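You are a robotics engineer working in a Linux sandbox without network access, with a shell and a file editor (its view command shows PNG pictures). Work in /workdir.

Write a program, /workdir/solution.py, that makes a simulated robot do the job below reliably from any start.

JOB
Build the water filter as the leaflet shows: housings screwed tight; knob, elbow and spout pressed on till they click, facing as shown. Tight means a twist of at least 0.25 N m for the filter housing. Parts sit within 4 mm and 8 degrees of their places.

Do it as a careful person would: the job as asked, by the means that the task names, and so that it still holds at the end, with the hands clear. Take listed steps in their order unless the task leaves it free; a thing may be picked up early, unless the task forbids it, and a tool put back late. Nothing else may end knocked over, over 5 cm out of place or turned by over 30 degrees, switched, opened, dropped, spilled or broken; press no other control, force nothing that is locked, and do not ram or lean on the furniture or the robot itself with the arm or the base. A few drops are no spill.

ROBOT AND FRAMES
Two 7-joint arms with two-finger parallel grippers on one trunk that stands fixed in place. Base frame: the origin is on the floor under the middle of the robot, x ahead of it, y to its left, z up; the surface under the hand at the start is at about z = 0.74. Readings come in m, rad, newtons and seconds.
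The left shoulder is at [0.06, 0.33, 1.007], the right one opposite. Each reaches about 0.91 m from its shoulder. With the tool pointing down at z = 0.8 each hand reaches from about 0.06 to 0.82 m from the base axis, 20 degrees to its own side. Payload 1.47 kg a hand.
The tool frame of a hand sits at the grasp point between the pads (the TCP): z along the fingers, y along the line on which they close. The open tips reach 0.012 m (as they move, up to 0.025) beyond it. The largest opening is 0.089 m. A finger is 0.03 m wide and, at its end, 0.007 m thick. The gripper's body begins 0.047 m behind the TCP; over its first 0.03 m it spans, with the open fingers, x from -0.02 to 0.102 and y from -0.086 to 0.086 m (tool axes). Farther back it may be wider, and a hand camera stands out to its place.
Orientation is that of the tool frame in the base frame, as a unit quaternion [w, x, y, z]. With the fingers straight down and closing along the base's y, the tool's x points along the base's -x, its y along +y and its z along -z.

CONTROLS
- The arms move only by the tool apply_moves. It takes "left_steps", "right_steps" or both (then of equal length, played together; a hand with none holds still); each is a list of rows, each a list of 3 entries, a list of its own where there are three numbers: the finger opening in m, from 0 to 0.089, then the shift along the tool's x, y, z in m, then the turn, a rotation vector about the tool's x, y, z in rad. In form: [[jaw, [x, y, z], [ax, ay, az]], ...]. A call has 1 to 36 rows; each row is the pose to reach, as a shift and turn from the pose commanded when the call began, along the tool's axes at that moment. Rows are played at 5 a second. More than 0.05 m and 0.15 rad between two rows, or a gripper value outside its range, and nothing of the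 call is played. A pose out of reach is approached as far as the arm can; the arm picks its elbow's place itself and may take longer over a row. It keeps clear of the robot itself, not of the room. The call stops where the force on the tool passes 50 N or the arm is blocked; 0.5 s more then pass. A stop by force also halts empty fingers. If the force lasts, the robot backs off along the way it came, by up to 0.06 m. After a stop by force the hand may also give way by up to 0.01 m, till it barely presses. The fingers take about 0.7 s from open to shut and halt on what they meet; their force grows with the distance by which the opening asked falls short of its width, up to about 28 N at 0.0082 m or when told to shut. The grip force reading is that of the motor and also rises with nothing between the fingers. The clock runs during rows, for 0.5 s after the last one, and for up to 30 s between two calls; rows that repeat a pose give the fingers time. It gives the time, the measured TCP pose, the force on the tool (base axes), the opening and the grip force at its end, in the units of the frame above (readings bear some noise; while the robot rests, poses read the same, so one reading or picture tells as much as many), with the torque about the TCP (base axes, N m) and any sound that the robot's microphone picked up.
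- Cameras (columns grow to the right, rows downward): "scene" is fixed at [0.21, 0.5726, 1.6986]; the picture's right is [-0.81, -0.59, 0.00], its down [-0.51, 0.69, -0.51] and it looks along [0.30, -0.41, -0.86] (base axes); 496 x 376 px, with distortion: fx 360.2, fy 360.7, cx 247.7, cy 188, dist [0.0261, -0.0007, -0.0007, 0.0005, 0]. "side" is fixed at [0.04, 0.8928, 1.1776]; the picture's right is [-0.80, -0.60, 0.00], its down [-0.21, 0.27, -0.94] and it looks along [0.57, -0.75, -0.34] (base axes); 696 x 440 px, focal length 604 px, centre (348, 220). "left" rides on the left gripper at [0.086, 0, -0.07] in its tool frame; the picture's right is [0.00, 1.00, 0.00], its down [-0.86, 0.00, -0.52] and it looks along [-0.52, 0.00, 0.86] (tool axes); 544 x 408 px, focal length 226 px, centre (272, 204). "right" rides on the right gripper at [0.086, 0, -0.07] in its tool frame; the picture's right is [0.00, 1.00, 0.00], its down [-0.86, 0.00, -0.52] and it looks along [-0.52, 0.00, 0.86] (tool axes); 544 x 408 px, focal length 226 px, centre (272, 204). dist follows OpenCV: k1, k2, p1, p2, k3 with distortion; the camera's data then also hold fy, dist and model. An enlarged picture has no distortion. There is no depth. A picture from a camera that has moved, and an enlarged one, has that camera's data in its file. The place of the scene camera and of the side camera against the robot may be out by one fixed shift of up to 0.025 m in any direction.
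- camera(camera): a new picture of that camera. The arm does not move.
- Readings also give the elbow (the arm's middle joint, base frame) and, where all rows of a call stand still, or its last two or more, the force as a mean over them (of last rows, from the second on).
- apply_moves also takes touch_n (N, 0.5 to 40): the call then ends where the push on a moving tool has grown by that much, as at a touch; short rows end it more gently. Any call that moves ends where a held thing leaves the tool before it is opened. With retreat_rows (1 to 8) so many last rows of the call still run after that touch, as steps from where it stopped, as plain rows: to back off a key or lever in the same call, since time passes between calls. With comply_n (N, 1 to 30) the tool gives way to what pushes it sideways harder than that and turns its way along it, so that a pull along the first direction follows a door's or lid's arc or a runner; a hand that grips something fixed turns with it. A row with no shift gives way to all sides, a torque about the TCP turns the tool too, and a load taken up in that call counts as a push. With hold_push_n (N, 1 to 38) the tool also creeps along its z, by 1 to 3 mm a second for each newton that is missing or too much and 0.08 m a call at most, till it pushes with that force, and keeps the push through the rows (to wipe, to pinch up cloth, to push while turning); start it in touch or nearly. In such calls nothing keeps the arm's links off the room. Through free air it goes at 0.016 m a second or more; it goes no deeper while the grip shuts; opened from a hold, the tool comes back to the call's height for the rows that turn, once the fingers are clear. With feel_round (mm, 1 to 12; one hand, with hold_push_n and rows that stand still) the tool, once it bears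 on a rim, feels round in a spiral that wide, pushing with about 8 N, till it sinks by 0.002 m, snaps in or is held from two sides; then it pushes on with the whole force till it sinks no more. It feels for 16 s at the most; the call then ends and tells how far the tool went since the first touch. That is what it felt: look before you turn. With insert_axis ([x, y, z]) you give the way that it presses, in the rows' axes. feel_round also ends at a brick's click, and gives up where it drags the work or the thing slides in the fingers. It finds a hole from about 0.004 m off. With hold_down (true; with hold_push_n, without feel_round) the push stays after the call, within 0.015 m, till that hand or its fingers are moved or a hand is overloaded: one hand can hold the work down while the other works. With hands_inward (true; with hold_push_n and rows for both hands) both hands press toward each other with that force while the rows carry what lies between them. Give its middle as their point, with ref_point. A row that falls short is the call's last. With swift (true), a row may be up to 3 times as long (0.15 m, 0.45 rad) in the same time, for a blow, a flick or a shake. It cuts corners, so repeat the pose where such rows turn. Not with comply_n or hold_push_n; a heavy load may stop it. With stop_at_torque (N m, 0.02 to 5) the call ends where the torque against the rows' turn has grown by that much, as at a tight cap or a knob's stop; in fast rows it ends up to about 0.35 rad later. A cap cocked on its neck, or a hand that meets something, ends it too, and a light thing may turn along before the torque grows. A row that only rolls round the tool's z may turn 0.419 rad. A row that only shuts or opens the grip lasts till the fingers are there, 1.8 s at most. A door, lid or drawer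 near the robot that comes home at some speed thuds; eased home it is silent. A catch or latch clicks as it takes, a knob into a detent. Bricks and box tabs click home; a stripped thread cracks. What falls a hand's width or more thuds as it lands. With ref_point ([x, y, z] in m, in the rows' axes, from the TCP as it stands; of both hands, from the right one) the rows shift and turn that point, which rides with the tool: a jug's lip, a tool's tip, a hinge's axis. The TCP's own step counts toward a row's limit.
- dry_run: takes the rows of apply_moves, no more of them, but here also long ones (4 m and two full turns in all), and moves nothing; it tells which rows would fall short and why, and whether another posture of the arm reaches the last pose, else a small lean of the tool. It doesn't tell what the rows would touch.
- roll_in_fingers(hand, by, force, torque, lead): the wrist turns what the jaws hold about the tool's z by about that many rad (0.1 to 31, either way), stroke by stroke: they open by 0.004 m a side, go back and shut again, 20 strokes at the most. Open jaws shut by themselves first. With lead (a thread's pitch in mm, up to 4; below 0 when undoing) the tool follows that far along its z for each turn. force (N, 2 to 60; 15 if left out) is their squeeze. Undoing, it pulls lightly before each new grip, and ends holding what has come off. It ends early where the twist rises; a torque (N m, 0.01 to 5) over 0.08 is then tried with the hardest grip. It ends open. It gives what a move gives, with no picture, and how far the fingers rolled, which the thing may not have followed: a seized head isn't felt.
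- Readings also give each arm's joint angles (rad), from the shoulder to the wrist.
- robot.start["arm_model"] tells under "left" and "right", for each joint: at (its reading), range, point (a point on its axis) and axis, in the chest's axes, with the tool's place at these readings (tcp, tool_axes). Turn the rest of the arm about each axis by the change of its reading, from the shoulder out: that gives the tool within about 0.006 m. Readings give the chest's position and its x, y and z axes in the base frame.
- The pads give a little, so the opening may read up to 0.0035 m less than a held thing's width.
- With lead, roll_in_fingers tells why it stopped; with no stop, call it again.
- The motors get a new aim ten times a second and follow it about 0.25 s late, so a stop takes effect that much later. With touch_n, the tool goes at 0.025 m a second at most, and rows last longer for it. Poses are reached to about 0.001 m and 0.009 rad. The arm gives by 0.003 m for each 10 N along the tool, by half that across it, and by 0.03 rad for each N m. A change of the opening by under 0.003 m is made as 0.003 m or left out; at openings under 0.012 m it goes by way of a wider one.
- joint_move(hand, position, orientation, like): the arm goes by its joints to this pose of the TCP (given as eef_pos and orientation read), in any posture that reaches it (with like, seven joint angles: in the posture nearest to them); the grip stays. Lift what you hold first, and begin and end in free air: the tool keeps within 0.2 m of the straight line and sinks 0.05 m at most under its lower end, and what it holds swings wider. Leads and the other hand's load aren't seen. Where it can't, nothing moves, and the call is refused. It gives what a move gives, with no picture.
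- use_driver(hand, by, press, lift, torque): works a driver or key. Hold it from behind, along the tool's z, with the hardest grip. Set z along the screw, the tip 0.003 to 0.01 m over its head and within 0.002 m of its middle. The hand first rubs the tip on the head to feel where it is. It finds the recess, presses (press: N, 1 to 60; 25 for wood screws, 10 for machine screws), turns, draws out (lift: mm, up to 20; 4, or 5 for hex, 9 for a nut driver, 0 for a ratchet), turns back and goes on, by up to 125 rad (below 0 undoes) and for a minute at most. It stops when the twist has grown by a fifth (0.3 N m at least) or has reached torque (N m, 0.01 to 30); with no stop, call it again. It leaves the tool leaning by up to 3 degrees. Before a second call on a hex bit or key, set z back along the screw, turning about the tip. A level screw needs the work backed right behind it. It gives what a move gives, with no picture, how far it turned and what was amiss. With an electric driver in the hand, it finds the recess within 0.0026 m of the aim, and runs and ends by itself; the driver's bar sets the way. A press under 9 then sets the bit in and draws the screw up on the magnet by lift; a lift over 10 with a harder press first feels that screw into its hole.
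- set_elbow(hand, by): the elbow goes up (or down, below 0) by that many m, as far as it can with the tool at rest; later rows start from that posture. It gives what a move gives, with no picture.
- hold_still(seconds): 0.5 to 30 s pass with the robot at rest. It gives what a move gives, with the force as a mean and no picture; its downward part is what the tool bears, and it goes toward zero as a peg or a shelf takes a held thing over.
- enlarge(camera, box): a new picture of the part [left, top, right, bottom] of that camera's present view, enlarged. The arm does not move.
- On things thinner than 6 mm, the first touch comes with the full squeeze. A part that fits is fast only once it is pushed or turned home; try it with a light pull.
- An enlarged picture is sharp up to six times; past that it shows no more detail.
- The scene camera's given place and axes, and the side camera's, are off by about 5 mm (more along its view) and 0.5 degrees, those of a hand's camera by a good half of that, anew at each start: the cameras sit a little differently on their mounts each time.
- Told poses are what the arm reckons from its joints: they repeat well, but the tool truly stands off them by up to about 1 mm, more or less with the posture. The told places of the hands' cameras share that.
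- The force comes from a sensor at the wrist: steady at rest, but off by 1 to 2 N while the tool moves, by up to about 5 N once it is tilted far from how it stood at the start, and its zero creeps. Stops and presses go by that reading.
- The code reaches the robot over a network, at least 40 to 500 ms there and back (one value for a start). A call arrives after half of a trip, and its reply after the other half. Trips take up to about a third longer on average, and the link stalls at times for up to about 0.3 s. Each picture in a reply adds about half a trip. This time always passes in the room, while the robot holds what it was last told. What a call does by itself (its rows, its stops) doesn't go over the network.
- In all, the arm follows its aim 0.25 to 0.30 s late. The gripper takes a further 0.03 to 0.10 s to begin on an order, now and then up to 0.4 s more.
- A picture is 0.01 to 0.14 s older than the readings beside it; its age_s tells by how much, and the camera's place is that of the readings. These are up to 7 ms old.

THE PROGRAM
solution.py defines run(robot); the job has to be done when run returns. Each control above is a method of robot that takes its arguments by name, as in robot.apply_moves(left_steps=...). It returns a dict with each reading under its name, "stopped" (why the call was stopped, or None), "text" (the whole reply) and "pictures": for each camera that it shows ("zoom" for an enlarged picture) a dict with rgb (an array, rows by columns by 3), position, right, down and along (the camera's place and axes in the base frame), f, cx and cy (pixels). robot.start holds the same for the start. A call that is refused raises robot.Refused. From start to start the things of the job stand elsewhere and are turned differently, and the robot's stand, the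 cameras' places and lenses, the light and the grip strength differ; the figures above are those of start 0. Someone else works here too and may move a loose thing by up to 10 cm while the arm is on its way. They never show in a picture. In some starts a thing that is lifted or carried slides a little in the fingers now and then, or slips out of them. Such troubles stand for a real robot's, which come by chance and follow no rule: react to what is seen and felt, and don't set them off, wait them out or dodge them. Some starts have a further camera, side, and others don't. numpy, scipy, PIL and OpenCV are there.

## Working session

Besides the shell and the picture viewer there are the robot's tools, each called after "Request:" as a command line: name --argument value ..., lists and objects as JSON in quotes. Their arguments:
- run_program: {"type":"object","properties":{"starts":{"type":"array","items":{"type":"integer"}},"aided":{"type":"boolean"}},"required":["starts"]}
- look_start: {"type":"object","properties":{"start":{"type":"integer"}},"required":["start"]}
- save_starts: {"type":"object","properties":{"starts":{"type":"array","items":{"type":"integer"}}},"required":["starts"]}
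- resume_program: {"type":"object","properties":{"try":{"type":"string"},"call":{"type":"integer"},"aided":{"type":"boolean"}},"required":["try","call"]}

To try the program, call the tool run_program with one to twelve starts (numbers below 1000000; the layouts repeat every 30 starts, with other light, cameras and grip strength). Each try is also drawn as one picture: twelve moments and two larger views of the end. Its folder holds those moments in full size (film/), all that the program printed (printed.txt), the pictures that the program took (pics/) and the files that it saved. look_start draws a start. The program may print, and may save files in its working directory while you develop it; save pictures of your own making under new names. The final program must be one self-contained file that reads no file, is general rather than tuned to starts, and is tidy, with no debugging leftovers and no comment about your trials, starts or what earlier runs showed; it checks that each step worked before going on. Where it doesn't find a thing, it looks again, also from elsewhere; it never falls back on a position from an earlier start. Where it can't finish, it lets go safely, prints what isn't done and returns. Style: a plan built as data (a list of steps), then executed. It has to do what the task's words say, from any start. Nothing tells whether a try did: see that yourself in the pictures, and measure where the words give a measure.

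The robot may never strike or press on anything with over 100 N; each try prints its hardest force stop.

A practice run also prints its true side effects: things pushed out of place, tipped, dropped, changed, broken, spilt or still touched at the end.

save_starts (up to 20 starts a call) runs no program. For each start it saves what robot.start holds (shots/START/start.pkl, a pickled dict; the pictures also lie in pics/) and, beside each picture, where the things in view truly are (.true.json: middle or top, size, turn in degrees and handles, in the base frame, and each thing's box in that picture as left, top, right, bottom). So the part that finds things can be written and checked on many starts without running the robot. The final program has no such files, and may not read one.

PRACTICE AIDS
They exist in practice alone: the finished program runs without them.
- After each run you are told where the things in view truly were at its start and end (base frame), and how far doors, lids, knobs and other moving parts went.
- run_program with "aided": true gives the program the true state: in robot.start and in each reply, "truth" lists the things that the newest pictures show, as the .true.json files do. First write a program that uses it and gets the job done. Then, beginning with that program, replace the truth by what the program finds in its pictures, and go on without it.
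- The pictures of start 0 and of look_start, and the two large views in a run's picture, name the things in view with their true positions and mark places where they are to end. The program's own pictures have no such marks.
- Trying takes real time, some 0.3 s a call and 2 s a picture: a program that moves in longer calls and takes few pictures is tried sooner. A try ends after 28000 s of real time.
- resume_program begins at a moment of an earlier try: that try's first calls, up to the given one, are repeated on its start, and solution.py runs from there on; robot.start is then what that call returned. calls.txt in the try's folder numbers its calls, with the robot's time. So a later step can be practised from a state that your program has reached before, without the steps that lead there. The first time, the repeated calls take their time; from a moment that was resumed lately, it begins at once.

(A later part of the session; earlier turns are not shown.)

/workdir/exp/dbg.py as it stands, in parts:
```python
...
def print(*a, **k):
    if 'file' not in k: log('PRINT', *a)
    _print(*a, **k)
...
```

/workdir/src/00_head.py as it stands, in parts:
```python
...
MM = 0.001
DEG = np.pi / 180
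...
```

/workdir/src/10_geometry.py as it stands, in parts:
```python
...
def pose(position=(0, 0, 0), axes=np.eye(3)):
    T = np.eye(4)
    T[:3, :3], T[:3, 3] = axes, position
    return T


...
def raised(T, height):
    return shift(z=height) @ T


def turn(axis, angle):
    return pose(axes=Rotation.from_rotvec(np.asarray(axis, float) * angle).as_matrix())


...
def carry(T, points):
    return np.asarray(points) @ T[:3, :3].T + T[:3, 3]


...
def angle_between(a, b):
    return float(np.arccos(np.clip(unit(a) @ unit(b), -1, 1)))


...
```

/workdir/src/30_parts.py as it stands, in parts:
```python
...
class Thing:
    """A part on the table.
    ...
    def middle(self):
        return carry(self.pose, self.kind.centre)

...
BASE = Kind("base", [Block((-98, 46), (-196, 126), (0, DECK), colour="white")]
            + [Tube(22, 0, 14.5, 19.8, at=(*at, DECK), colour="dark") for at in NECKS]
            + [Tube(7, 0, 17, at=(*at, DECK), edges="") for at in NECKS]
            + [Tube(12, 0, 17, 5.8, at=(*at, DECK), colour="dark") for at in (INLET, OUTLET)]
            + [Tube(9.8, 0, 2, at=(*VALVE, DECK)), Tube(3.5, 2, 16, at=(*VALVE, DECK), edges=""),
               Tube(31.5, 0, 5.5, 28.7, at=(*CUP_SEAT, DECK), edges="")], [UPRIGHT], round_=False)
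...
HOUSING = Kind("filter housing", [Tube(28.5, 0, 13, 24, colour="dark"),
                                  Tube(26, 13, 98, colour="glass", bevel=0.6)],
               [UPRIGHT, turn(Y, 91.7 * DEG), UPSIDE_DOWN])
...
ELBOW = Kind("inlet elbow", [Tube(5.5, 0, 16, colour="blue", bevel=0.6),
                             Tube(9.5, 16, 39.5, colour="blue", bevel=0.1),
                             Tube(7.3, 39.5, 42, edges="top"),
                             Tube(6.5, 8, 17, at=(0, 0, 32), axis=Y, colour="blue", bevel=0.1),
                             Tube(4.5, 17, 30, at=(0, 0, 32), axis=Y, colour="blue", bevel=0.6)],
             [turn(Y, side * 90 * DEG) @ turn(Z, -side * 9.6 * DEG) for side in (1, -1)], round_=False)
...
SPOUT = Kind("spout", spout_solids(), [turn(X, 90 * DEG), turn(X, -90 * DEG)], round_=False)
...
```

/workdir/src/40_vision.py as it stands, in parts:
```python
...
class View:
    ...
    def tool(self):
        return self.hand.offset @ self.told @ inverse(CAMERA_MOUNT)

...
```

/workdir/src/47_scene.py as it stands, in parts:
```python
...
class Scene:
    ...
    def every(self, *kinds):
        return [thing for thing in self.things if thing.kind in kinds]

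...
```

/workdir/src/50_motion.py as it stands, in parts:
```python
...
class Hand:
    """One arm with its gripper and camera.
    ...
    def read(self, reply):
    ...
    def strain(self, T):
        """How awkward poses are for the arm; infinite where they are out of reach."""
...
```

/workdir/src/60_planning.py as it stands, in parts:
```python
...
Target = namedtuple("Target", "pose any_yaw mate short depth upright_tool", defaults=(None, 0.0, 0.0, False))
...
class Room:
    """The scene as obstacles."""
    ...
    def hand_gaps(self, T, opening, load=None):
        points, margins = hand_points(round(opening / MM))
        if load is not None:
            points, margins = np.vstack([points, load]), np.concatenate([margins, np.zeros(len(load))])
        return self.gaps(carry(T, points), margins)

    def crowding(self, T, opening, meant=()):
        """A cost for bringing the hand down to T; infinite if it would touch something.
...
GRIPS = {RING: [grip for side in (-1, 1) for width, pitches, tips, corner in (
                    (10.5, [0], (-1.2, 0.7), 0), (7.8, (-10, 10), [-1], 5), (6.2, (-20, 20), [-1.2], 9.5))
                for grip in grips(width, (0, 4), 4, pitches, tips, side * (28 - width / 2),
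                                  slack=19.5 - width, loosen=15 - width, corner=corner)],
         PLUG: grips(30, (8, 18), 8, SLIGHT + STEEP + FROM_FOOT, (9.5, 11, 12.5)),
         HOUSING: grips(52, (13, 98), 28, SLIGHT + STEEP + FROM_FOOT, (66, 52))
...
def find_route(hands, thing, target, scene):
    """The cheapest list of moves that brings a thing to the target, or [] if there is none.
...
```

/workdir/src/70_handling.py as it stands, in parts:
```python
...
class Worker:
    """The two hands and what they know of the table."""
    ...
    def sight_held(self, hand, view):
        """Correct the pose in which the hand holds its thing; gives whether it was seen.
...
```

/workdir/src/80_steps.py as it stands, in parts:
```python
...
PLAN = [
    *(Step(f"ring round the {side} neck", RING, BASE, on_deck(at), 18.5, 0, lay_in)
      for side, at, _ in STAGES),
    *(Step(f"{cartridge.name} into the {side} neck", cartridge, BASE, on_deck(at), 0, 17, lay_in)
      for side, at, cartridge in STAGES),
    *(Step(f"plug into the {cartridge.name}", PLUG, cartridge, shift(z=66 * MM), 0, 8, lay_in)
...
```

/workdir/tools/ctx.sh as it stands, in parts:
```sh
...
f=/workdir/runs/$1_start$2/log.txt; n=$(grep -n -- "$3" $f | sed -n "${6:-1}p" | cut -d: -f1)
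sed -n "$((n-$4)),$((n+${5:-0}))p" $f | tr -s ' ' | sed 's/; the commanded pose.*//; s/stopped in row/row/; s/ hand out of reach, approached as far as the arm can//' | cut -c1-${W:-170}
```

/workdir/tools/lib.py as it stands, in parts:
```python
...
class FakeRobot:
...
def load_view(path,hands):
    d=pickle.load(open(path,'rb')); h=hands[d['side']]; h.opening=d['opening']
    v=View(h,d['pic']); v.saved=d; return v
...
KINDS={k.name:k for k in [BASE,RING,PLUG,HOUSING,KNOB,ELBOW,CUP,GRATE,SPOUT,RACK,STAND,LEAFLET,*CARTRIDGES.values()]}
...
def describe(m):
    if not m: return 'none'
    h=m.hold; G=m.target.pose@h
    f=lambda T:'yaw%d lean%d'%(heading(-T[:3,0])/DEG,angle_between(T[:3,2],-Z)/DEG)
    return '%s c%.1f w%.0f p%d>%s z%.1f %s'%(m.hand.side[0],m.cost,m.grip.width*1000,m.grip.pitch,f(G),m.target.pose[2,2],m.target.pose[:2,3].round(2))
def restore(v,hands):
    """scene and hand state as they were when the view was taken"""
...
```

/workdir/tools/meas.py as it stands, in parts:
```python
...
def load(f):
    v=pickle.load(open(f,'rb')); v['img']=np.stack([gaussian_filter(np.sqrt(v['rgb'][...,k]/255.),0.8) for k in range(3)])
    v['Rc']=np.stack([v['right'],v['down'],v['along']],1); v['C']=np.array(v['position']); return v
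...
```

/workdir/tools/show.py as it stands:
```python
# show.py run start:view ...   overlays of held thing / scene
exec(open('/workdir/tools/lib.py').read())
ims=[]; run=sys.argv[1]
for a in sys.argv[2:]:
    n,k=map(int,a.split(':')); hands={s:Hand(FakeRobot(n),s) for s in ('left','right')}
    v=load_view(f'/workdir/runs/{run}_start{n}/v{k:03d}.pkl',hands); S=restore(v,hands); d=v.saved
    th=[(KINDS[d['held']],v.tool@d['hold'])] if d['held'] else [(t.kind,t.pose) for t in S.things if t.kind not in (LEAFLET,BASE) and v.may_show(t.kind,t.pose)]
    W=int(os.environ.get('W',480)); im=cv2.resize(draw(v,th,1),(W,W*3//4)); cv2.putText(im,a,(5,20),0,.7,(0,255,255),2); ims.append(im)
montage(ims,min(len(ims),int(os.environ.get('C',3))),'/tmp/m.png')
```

```bash
cd /workdir; cat > tools/heldstats.py <<'E'
exec(open('/workdir/tools/lib.py').read())
import collections,re
R=collections.defaultdict(list)
for run in sys.argv[1:]:
  for dirn in sorted(glob.glob(f'/workdir/runs/{run}_start*')):
    n=int(dirn.split('start')[1]); hands={s:Hand(FakeRobot(n),s) for s in ('left','right')}
    W=Worker(FakeRobot(n))
    for f in sorted(glob.glob(dirn+'/v*.pkl')):
        d=pickle.load(open(f,'rb'))
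        if not d['held'] or not d['truth']: continue
        kind=KINDS[d['held']]; ts=[t for t in d['truth'] if t['name']==kind.name]
        if not ts or kind is ELBOW: continue
        v=load_view(f,hands); S=restore(v,hands); h=v.hand; T=v.tool@d['hold']
        b=S.every(BASE)[0].pose[:3,3]; off=np.array([round((b[0]-.59)/.05)*.05+.59-b[0],round((b[1]-.035)/.05)*.05+.035-b[1],0])
        t=min(ts,key=lambda t:np.linalg.norm(t['centre']-carry(T,kind.centre)))
        if T[2,2]<0.9 or angle_between(v.tool[:3,2],-Z)>0.6: continue
        err=lambda T:v.tool[:3,:3].T@(t['centre']-off-carry(T,kind.centre))/MM
        h.hold=d['hold']; h.held=Thing(kind,T); W.sight_held(h,v)
        R[kind.name.split()[-1]].append(np.r_[err(T),err(h.held.pose),abs(t['tilt']-angle_between(T[:3,2],Z)/DEG),abs(t['tilt']-angle_between(h.held.pose[:3,2],Z)/DEG)])
for k,a in R.items():
    a=np.array(a); print('%-10s n%3d mean'%(k,len(a)),a.mean(0).round(1),'rms',np.sqrt((a**2).mean(0)).round(1),'max',abs(a).max(0).round(0))
E
python3 tools/heldstats.py 019 017; for k in ring cartridge plug housing knob elbow cup grate spout; do echo $k $(grep -h "LOWERED.*$k" runs/019_start*/log.txt | wc -l) feel $(grep -h -B1 "LOWERED.*$k" runs/019_start*/log.txt | grep -c "went since") false $(grep -h "LOWERED.*$k False" runs/019_start*/log.txt | wc -l); done; python3 tools/show.py 019 13:70 13:74 13:73
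```

```text
ring       n 68 mean [-0.6 -0.  -0.9 -0.   0.  -0.2  3.3  1.9] rms [1.8 0.4 1.6 1.1 0.5 1.6 5.3 3.5] max [ 7.  1.  7.  4.  2.  5. 16. 12.]
cartridge  n 61 mean [-0.8  0.  -0.3 -0.1 -0.  -0.3  0.2  0.5] rms [1.1 0.4 0.7 0.7 0.4 0.7 0.3 0.5] max [2. 1. 3. 3. 1. 3. 1. 1.]
plug       n 61 mean [-1.2 -0.1 -0.5 -0.2 -0.1 -1.1  0.7  1.3] rms [1.3 0.5 0.7 0.9 0.5 1.5 0.7 1.6] max [3. 1. 2. 2. 1. 3. 1. 4.]
housing    n 69 mean [-0.7 -0.  -0.1  0.   0.  -0.4  0.3  0.7] rms [1.1 0.6 2.2 0.8 0.6 2.3 0.3 0.8] max [ 4.  2. 16.  2.  1. 16.  1.  2.]
knob       n 11 mean [-1.4 -0.  -0.8 -0.8  0.  -0.8  0.2  1.5] rms [1.6 0.5 0.9 0.9 0.6 0.9 0.3 1.8] max [3. 1. 1. 1. 1. 1. 0. 3.]
cup        n  6 mean [ 0.1  0.2 -0.5  0.3  0.2 -0.2  0.4  0.4] rms [0.5 0.5 0.6 0.6 0.5 0.6 0.5 0.5] max [1. 1. 1. 1. 1. 1. 1. 1.]
grate      n  6 mean [ 0.   0.1 -0.4  0.2  0.1 -0.1  0.3  0.7] rms [0.8 0.6 0.6 0.7 0.6 0.5 0.4 0.7] max [1. 1. 1. 1. 1. 1. 0. 1.]
ring 36 feel 0 false 0
cartridge 36 feel 23 false 0
plug 34 feel 3 false 0
housing 56 feel 1 false 0
knob 8 feel 7 false 0
elbow 14 feel 12 false 0
cup 4 feel 2 false 0
grate 4 feel 0 false 0
spout 5 feel 5 false 1
```

View /tmp/m.png

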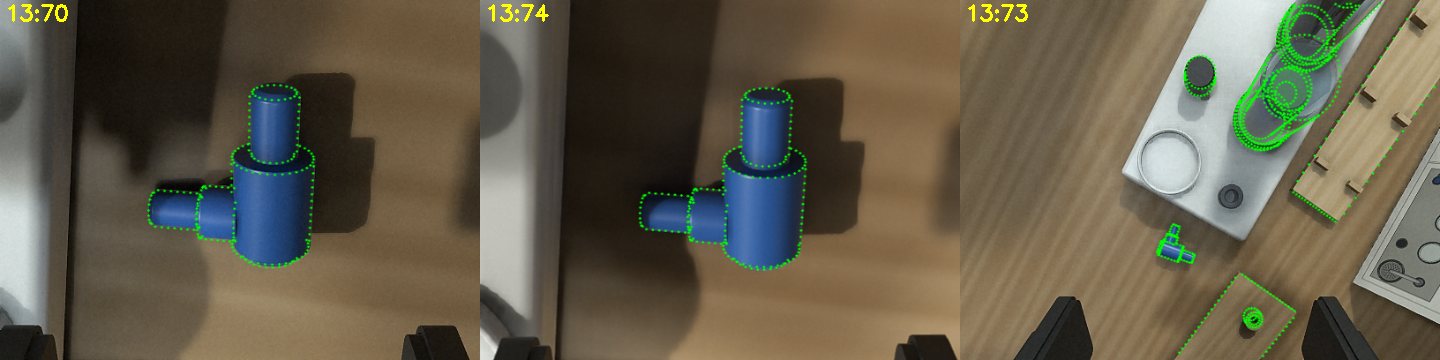

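```bash
cd /workdir; grep "SCENE" runs/019_start13/log.txt | cut -c1-1200; grep -A12 "TAKE.*elbow" runs/019_start13/log.txt | grep TOUCH | tr -s ' ' | cut -c1-120; ls runs/019_start13/film; sed -n 465,467p runs/019_start13/calls.txt | cut -c1-300
```

```text
[50 91s] SCENE [('base', [0.564, 0.098, 0.764]), ('sealing ', [0.696, 0.048, 0.762]), ('sealing ', [0.702, 0.133, 0.762]), ('sealing ', [0.708, 0.218, 0.762]), ('leaflet', [0.87, 0.173, 0.87]), ('spout', [0.651, -0.226, 0.831]), ('ring rac', [0.702, 0.133, 0.75]), ('spout st', [0.691, -0.185, 0.753]), ('tap knob', [0.423, -0.01, 0.75]), ('end plug', [0.426, 0.071, 0.749]), ('blue car', [0.452, 0.395, 0.777]), ('black ca', [0.65, 0.378, 0.777]), ('white ca', [0.393, 0.155, 0.777]), ('inlet el', [0.577, -0.105, 0.748]), ('end plug', [0.601, 0.461, 0.749]), ('filter h', [0.359, -0.285, 0.767]), ('filter h', [0.749, -0.341, 0.767]), ('filter h', [0.392, -0.166, 0.767]), ('drip cup', [0.64, 0.578, 0.75]), ('end plug', [0.365, 0.257, 0.749]), ('drip gra', [0.387, 0.555, 0.747]), ('other th', [0.678, -0.634, 0.818]), ('other th', [0.946, -0.564, 0.776]), ('other th', [0.916, -0.384, 0.776]), ('other th', [0.958, -0.462, 0.77]), ('other th', [0.948, -0.394, 0.764])]
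[465 1234s] . r [ 0.5713 -0.1062 0.7862] w53.2 F [-0.3 -0.9 0.6] J3 0.5 J7 0.6 stopped in row 4 (right hand): TOUCH; the
[480 1289s] . l [ 0.5701 -0.1058 0.786 ] w54.0 F [-0.1 0.2 0.6] J3 2.2 J7 0.5 stopped in row 4 (left hand): TOUCH; the c
[494 1340s] . l [ 0.5703 -0.105 0.787 ] w54.0 F [0. 0. 0.9] J3 0.6 J7 -2.0 stopped in row 4 (left hand): TOUCH; the comm
[507 1388s] . r [ 0.5682 -0.1037 0.7867] w52.9 F [-0.3 -1.1 0.6] J3 -0.1 J7 0.2 stopped in row 4 (right hand): TOUCH; th
[521 1441s] . l [ 0.5707 -0.1047 0.786 ] w54.0 F [0.2 0. 0.4] J3 1.9 J7 0.4 stopped in row 4 (left hand): TOUCH; the com
[536 1497s] . l [ 0.5704 -0.1061 0.7869] w54.0 F [0.1 0. 0.4] J3 0.5 J7 -2.1 stopped in row 4 (left hand): TOUCH; the co
[549 1547s] . r [ 0.5705 -0.1063 0.7867] w54.0 F [-0.5 -0.7 0.3] J3 -0.1 J7 0.2 stopped in row 4 (right hand): TOUCH; th
00_0s.png
01_33s.png
02_88s.png
03_152s.png
04_216s.png
05_344s.png
06_481s.png
07_771s.png
08_911s.png
09_1103s.png
10_1378s.png
11_1554s.png
465 1188.9 s apply_moves
466 1189.8 s apply_moves
467 1190.8 s apply_moves
```

```bash
cd /workdir; cat > tools/why.py <<'E'
exec(open('/workdir/tools/lib.py').read())
import re
def last_scene(run,n,k=None):
    hands={s:Hand(FakeRobot(n),s) for s in ('left','right')}
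    f=sorted(glob.glob(f'/workdir/runs/{run}_start{n}/v*.pkl'))[-1 if k is None else k-1]
    v=load_view(f,hands); S=restore(v,hands)
    print(run,n,'other:',[(t[1][:2,3].round(3).tolist()) for t in v.saved['things'] if t[0] not in KINDS])
    return S,list(hands.values()),v
def plan(S,H,words,thing=None):
    step=[s for s in PLAN if s.words.startswith(words)][0]; mate=S.every(step.mate)[0]; seat=mate.pose@step.seat
    target=Target(raised(seat,step.short*MM),step.kind.round,mate,step.short*MM,step.depth*MM,step.fix is screw_on)
    for t in [thing] if thing else [t for t in S.every(step.kind) if not t.built_in]:
        t0=time.time(); r=find_route(H,t,target,S)
        print(' ',t.kind.name,t.middle.round(3),'axis',t.pose[:3,2].round(2),'%.1fs'%(time.time()-t0),[describe(m) for m in r])
E
python3 - <<'E'
exec(open('/workdir/tools/why.py').read())
for n,w in ((14,'housing screwed onto the right'),(19,'elbow'),(12,'plug into the blue'),(30,'plug into the blue'),(13,'elbow')):
    S,H,v=last_scene('019',n); plan(S,H,w)
E
for s in 12 30; do grep "claim\|doubtful" runs/019_start$s/log.txt | tail -2 | cut -c1-420; done
```

```text
019 14 other: [[0.364, -0.598], [0.749, -0.606]]
  filter housing [0.59  0.186 0.93 ] axis [-0. -0.  1.] 0.0s ['l c0.3 w52 p0>yaw44 lean0 z1.0 [0.59 0.1 ]']
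  filter housing [ 0.83  -0.135  0.767] axis [-0.28  0.96 -0.03] 0.2s []
019 19 other: [[0.947, -0.507]]
  inlet elbow [ 0.706 -0.407  0.748] axis [ 0.94 -0.34  0.  ] 1.1s []
019 12 other: [[0.75, -0.706], [0.812, 0.624], [0.944, -0.556]]
  end plug [0.449 0.233 0.749] axis [ 0.  0. -1.] 0.1s []
  end plug [ 0.59  -0.015  0.847] axis [0. 0. 1.] 1.5s ['r c1.7 w30 p0>yaw-120 lean0 z1.0 [ 0.59 -0.1 ]']
019 30 other: [[0.739, -0.687], [0.856, 0.202], [0.818, -0.624], [0.88, -0.604], [0.949, -0.451], [0.96, -0.52]]
  end plug [0.274 0.347 0.749] axis [ 0.  0. -1.] 0.1s []
  end plug [0.589 0.084 0.847] axis [0. 0. 1.] 1.3s ['l c1.7 w30 p0>yaw45 lean0 z1.0 [0.59 0.  ]']
019 13 other: [[0.678, -0.634], [0.946, -0.564], [0.916, -0.384], [0.958, -0.462], [0.948, -0.394]]
  inlet elbow [ 0.577 -0.104  0.748] axis [-0.99 -0.14  0.  ] 15.8s ['r c2.7 w40 p-90>yaw180 lean0 z0.0 [ 0.44 -0.01]', 'l c5.2 w40 p-50>yaw-84 lean50 z1.0 [0.52 0.23]', 'l c2.7 w19 p30>yaw89 lean29 z1.0 [0.52 0.23]']
[237 447s] doubtful v47 [('end plug', [0.49, 0.219, 0.881])]
[237 447s] claim end plug 0.78 [0.449 0.233 0.749] z-1.0 | end plug 0.69 [0.449 0.233 0.749] z-1.0 LEFT []
[236 444s] doubtful v57 [('end plug', [0.43, 0.315, 0.749]), ('blue cartridge', [0.509, 0.217, 0.851])]
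[236 444s] claim end plug 0.77 [0.274 0.347 0.749] z-1.0 | blue cart 0.68 [0.467 0.384 0.757] z0.0 | end plug 0.66 [0.273 0.347 0.748] z-1.0 | end plug 0.62 [0.75  0.369 0.751] z0.7 | blue cart 0.58 [0.467 0.385 0.756] z-0.0 | end plug 0.48 [0.747 0.369 0.753] z0.7 | end plug 0.43 [0.43  0.168 0.751] z0.7 LEFT []
```

```bash
cd /workdir; cat >> tools/why.py <<'E'
def picks(S,H,t,top=6):
    room=Room(S); out=[]
    for h in H:
        for g in GRIPS[t.kind]:
            for yaw in g.yaws:
                T=t.pose@turn(Z,yaw*DEG)@g.hold; lean=angle_between(T[:3,2],-Z); sl=abs(T[2,1])
                if lean>72*DEG or sl>0.55: continue
                s=float(h.strain(T)); out.append((s,h,g,yaw,T,lean,sl))
    ok=[o for o in out if np.isfinite(o[0])]; print('  poses',len(out),'reachable',len(ok))
    import collections; why=collections.Counter(); good=[]
    for s,h,g,yaw,T,lean,sl in ok:
        c=room.crowding(T,g.opening,(t,None))
        if np.isfinite(c): good.append('%s w%.0f p%d lean%d sl%.2f s%.1f c%.1f'%(h.side[0],g.width*1000,g.pitch,lean/DEG,sl,s,c))
        else:
            gaps=room.hand_gaps(T,g.opening); k=min(gaps,key=gaps.get); why[(k.kind.name if k else 'table') if gaps[k]<.5*MM else 'way']+=1
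    print('  blocked',dict(why),'good',len(good),good[::max(1,len(good)//top)])
E
python3 - <<'E'
exec(open('/workdir/tools/why.py').read())
S,H,v=last_scene('019',19); t=S.every(ELBOW)[0]; picks(S,H,t); print([(x.kind.name,x.middle.round(3).tolist()) for x in S.things if np.linalg.norm(x.middle-t.middle)<.2])
S,H,v=last_scene('019',14); t=[t for t in S.every(HOUSING) if t.middle[0]>.8][0]; picks(S,H,t);print([(x.kind.name,x.middle.round(3).tolist()) for x in S.things if np.linalg.norm(x.middle-t.middle)<.3])
for n in (10,16):
    S,H,v=last_scene('019',n); t=S.every(SPOUT)[0]; print(t.pose); picks(S,H,t)
E
```

```text
019 19 other: [[0.947, -0.507]]
  poses 372 reachable 9
  blocked {'spout stand': 5, 'table': 4} good 0 []
[('spout', [0.656, -0.334, 0.831]), ('spout stand', [0.698, -0.296, 0.753]), ('inlet elbow', [0.706, -0.407, 0.748])]
019 14 other: [[0.364, -0.598], [0.749, -0.606]]
  poses 664 reachable 20
  blocked {'leaflet': 4, 'table': 4} good 12 ['r w52 p-60 lean42 sl0.50 s1.8 c0.2', 'r w52 p-60 lean42 sl0.50 s1.6 c0.0', 'r w52 p-90 lean30 sl0.50 s0.2 c0.0', 'r w52 p-90 lean30 sl0.50 s0.2 c0.0', 'r w52 p90 lean30 sl0.50 s0.2 c0.0', 'r w52 p90 lean30 sl0.50 s0.2 c0.0']
[('spout', [0.626, -0.185, 0.831]), ('spout stand', [0.659, -0.139, 0.753]), ('filter housing', [0.83, -0.135, 0.767])]
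019 10 other: [[0.818, 0.626], [0.945, -0.55]]
[[ 1.     -0.0021  0.      0.601 ]
 [ 0.0021  1.      0.     -0.18  ]
 [ 0.      0.      1.      0.786 ]
 [ 0.      0.      0.      1.    ]]
  poses 48 reachable 36
  blocked {'filter housing': 24} good 12 ['r w9 p-50 lean50 sl0.00 s0.0 c0.0', 'r w9 p-50 lean50 sl0.00 s0.0 c0.0', 'r w9 p50 lean50 sl0.00 s0.0 c0.0', 'r w9 p-60 lean59 sl0.00 s0.0 c0.0', 'r w9 p-60 lean59 sl0.00 s0.0 c0.0', 'r w9 p60 lean59 sl0.00 s0.0 c0.0']
019 16 other: [[0.768, -0.65], [0.939, -0.447], [0.968, -0.526]]
[[ 1.     -0.0013  0.      0.6005]
 [ 0.0013  1.      0.     -0.0801]
 [ 0.      0.      1.      0.786 ]
 [ 0.      0.      0.      1.    ]]
  poses 48 reachable 24
  blocked {'filter housing': 12} good 12 ['r w9 p-50 lean50 sl0.00 s0.0 c0.0', 'r w9 p-50 lean50 sl0.00 s0.0 c0.0', 'r w9 p50 lean50 sl0.00 s0.0 c0.0', 'r w9 p-60 lean59 sl0.00 s0.0 c0.0', 'r w9 p-60 lean59 sl0.00 s0.0 c0.0', 'r w9 p60 lean59 sl0.00 s0.0 c0.0']
```

```bash
cd /workdir; n=$(grep -n "TAKE.*elbow" runs/019_start34/log.txt | head -1 | cut -d: -f1); sed -n "$n,$((n+100))p" runs/019_start34/log.txt | tr -s ' ' | sed 's/; the commanded pose.*//; s/stopped in row/row/; s/ hand out of reach, approached as far as the arm can//' | cut -c1-150 | awk 'NR<4 || NR>9' | head -75
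```

```text
[417 1167s] TAKE [ 0.592 -0.285 0.76 ] inlet elbow l c7.4 g0.2 w40 p-50 [yaw102 lean39>yaw-84 lean50] to [0.518 0.135 0.775]
[418 1173s] . l [ 0.5854 -0.2465 0.8509] w54.1 F [ 0.2 -0.2 1.4] J3 0.4 J7 -0.9 
[419 1174s] . l [ 0.5855 -0.2465 0.8512] w54.1 F [ 0.1 -0.2 1.6] J3 0.4 J7 -0.9 
[424 1183s] . l [ 0.5908 -0.2706 0.8643] w54.1 F [0.5 0.1 1.1] J3 0.4 J7 -0.8 
[424 1183s] TAKE [ 0.592 -0.285 0.76 ] inlet elbow l c7.4 g0.2 w40 p-50 [yaw101 lean39>yaw-84 lean50] to [0.518 0.135 0.775]
[425 1187s] . l [ 0.5842 -0.2476 0.8524] w54.1 F [ 0.6 -0.2 1.6] J3 0.4 J7 -0.9 
[426 1188s] . l [ 0.5833 -0.2478 0.8523] w54.1 F [ 0.4 -0.3 1.9] J3 0.4 J7 -0.9 
[427 1188s] locate v65 inlet elbow sup 0.80 col 0.83 moved [-0.4 0.8 0. ] [0. 0. 0.1] TRUTH-est [0.3 0. 0.4] tilt 90 yaw -168.0
[427 1188s] SIGHT inlet elbow True [ 0.5861 -0.3067 0.7612] yaw 12.1
[428 1190s] . l [ 0.5838 -0.2467 0.8523] w54.1 F [ 0.6 -0.3 1.6] J3 0.4 J7 -0.9 
[429 1194s] . l [ 0.5889 -0.2707 0.7866] w54.1 F [0.4 0.1 1.6] J3 0.4 J7 -0.9 
[430 1195s] . l [ 0.589 -0.2716 0.7821] w54.1 F [ 0.7 -0.1 1. ] J3 0.4 J7 -0.9 
[431 1197s] . l [ 0.5891 -0.2715 0.7822] w39.3 F [0.6 0. 1.2] J3 0.4 J7 -0.9 
[432 1199s] . l [ 0.5885 -0.2717 0.8175] w39.3 F [ 0.7 -0.1 1.1] J3 0.4 J7 -0.9 
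[433 1205s] . l [0.4503 0.144 0.9089] w39.3 F [0.9 0.1 1.4] J3 0.4 J7 0.7 
[434 1207s] . l [0.5062 0.1543 0.8492] w39.3 F [ 1. -0.1 1.2] J3 0.4 J7 0.8 
[435 1208s] . l [0.5061 0.1543 0.849 ] w39.3 F [ 0.9 -0.3 1. ] J3 0.4 J7 0.8 
[436 1208s] locate v66 inlet elbow HELD sup 0.73 col 0.70 moved [ 0.1 -0.9 0.6] [-1.4 -0.1 0. ] TRUTH-est [-0.1 0.6 -0.1] tilt 1 yaw 15.0
[436 1208s] held v66 inlet elbow True moved [-0.6 0.2 -0.1] [-0. -1.4 -0.3] TRUTH-est [-0.2 -0. -0.1] tilt 1 yaw 15.0
[437 1211s] . l [0.5062 0.1546 0.8489] w39.3 F [0.5 0. 1.4] J3 0.4 J7 0.8 
[438 1212s] . l [0.5059 0.1547 0.8503] w39.3 F [0.7 0.3 1.4] J3 0.4 J7 0.9 
[439 1215s] . l [0.5057 0.1544 0.8304] w39.3 F [ 0.6 -0.1 1.6] J3 0.4 J7 0.8 
[440 1217s] . l [0.5067 0.1543 0.8219] w39.3 F [ 1.5 -0.2 1.5] J3 0.4 J7 0.8 row 8 (left hand): TOUCH
[441 1236s] . l [0.5082 0.1537 0.8094] w39.3 F [-3.5 10.6 7.6] J3 0.4 J7 0.8 the left tool went since the first touch: [0.0015, -0.0009, -0.0002]
[441 1236s] LOWERED inlet elbow True [ 2.2 -0.8 0.3]
[442 1238s] . l [0.5078 0.1539 0.8097] w48.8 F [0.8 0.2 1.5] J3 0.4 J7 0.8 
[443 1240s] . l [0.5072 0.1784 0.8784] w48.8 F [0.4 0. 1.7] J3 0.3 J7 0.9 
[443 1240s] SHORT [-0.5 6.6 1. ] [-0.31 0.17 0.33 2.27 1.03 0.97 0.9 ]
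[443 1240s] DRYMISS left 3 [0.5183 0.1469 0.8565] [ 0.0015 -0.5 -0.866 ]
[443 1240s] TAKE [0.508 0.132 0.796] inlet elbow l c3.1 g0.0 w19 p-30 [yaw15 lean29>yaw-89 lean29] to [0.518 0.135 0.775]
[444 1248s] . l [0.4951 0.1465 0.8819] w32.7 F [0.2 0.1 0.9] J3 0.5 J7 -1.1 
[445 1252s] . l [0.4881 0.1255 0.8851] w32.7 F [0.4 0.6 0.6] J3 0.7 J7 -1.7 
[446 1253s] . l [0.488 0.1258 0.8851] w32.7 F [0.4 0.5 0.5] J3 0.7 J7 -1.7 
[447 1253s] locate v67 inlet elbow sup 0.85 col 0.81 moved [-0.5 -0.2 0. ] [0. 0. 1.] TRUTH-est [ 1.1 0. -0.3] tilt 0 yaw 16.0
[447 1253s] SIGHT inlet elbow True [0.5178 0.1347 0.7753] yaw 106.2
[448 1254s] . l [0.4876 0.1251 0.8849] w32.7 F [0.4 0.6 0.6] J3 0.7 J7 -1.6 
[449 1258s] . l [0.5043 0.1298 0.8191] w32.7 F [0.5 0.2 0.8] J3 0.7 J7 -1.3 
[450 1260s] . l [0.5054 0.1307 0.8147] w32.7 F [0.1 0.5 0.5] J3 0.7 J7 -1.3 
[451 1261s] . l [0.5057 0.1307 0.8158] w32.7 F [0.3 0.5 0.6] J3 0.7 J7 -1.3 
[452 1263s] . l [0.5068 0.1312 0.8159] w32.7 F [0. 0.5 0.1] J3 0.7 J7 -1.3 
[453 1264s] . l [0.5068 0.1312 0.8159] w18.8 F [0.1 0.5 0.2] J3 0.7 J7 -1.3 
[454 1267s] . l [0.5058 0.1315 0.8501] w18.8 F [0.5 0.6 0.1] J3 0.7 J7 -1.4 
[455 1272s] . l [0.5133 0.141 0.8545] w18.8 F [ 0.4 -0.1 0.6] J3 0.7 J7 -0.0 
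[456 1275s] . l [0.5176 0.1463 0.8562] w18.8 F [ 0.3 -0.2 0.6] J3 0.6 J7 1.3 
[457 1276s] . l [0.5178 0.1464 0.8562] w18.8 F [0.2 0. 0.7] J3 0.6 J7 1.3 
[458 1276s] locate v68 inlet elbow HELD sup 0.71 col 0.77 moved [ 0. -1.1 0.8] [0.6 0. 0. ] TRUTH-est [-0.7 0.3 0.1] tilt 1 yaw -90.0
[458 1276s] held v68 inlet elbow True moved [-1.3 -0.1 0.1] [-0.1 -0.8 -1.6] TRUTH-est [-0.6 0.3 0.4] tilt 1 yaw -90.0
[459 1279s] . l [0.5172 0.1479 0.856 ] w18.8 F [0.2 0.3 0.8] J3 0.6 J7 1.3 
[460 1280s] . l [0.5178 0.1466 0.8562] w18.8 F [0.1 0. 0.8] J3 0.6 J7 1.3 
[461 1283s] . l [0.5184 0.1466 0.8364] w18.8 F [ 0.5 -0.6 1.1] J3 0.6 J7 1.3 
[462 1286s] . l [0.5183 0.1468 0.8274] w18.8 F [0.4 0.7 0.7] J3 0.6 J7 1.3 row 8 (left hand): TOUCH
[463 1304s] . l [0.5145 0.1473 0.8159] w18.8 F [13.8 0.4 3.7] J3 0.6 J7 1.2 the left tool went since the first touch: [-0.0041, 0.0003, 0.0003]
[463 1304s] LOWERED inlet elbow True [-3.4 0.3 0.5]
[464 1305s] . l [0.5146 0.1473 0.8156] w18.8 F [10.6 2.1 8.3] J3 0.6 J7 1.2 
[465 1306s] . l [0.5145 0.1473 0.8155] w18.8 F [11.1 0.6 10.2] J3 0.6 J7 1.2 
[466 1307s] . l [0.5145 0.1473 0.8155] w18.8 F [12.4 0.4 11.5] J3 0.6 J7 1.2 
[467 1308s] . l [0.5145 0.1474 0.8154] w18.8 F [11.5 0.5 13.7] J3 0.6 J7 1.2 
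[468 1309s] . l [0.5149 0.1475 0.8146] w18.8 F [11.5 1.7 15.2] J3 0.6 J7 1.2 heard: snap
[469 1310s] . l [0.5151 0.1475 0.8146] w19.1 F [11.5 0.3 7.3] J3 0.6 J7 1.2 
[470 1312s] . l [0.5154 0.1476 0.8144] w27.7 F [0.3 0.1 1. ] J3 0.6 J7 1.2 
[471 1314s] . l [0.5068 0.1634 0.8791] w27.7 F [0.4 0.2 0.5] J3 0.6 J7 1.2 heard: pop
[471 1314s] SHORT [7. 2.8 5.5] [-0.38 0.12 0.56 2.26 0.66 0.79 1.23]
[472 1314s] locate v69 inlet elbow sup 0.47 col 0.81 moved [-2.9 -2.1 0. ] [ 0. 0. -6.8] TRUTH-est [-4.5 1.2 1. ] tilt 0 yaw -71.0
[472 1314s] SIGHT inlet elbow True [0.5142 0.1326 0.774 ] yaw -6.6
[472 1314s] PRINT elbow pressed into the i: the inlet elbow does not sit in its place
[473 1320s] . l [0.4516 0.2177 0.9602] w88.4 F [0.1 0.4 0.9] J3 0.4 J7 -1.6 
[474 1322s] . l [0.4378 0.2318 0.9809] w88.4 F [0.3 0.2 0.9] J3 0.3 J7 -2.2 
[476 1324s] . l [0.6054 0.1922 0.9708] w88.4 F [0.4 0.4 0.2] J3 0.3 J7 -1.8 
[478 1326s] . l [0.5263 0.14 0.9738] w88.4 F [0.2 0.6 0.7] J3 0.4 J7 -1.9 
[479 1326s] doubtful v72 []
[479 1326s] claim inlet elb 0.51 [0.509 0.144 0.796] z1.0 | inlet elb 0.48 [0.509 0.143 0.796] z1.0 | inlet elb 0.43 [0.515 0.145 0.795] z1.0 | inlet 
[480 1333s] . l [0.5114 0.1969 0.9106] w88.4 F [0.2 0.4 0.7] J3 0.3 J7 -1.8 
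[481 1334s] . l [0.5116 0.1972 0.9105] w88.4 F [ 0.1 -0.1 1.1] J3 0.3 J7 -1.8 
[483 1334s] locate v74 inlet elbow sup 0.73 col 0.82 moved [-0.2 -0.8 0. ] [-0. 0. -0.1] TRUTH-est [2.2 0.9 0.2] tilt 0 yaw -71.0
[483 1334s] SIGHT inlet elbow True [0.5095 0.1324 0.775 ] yaw 16.9
```

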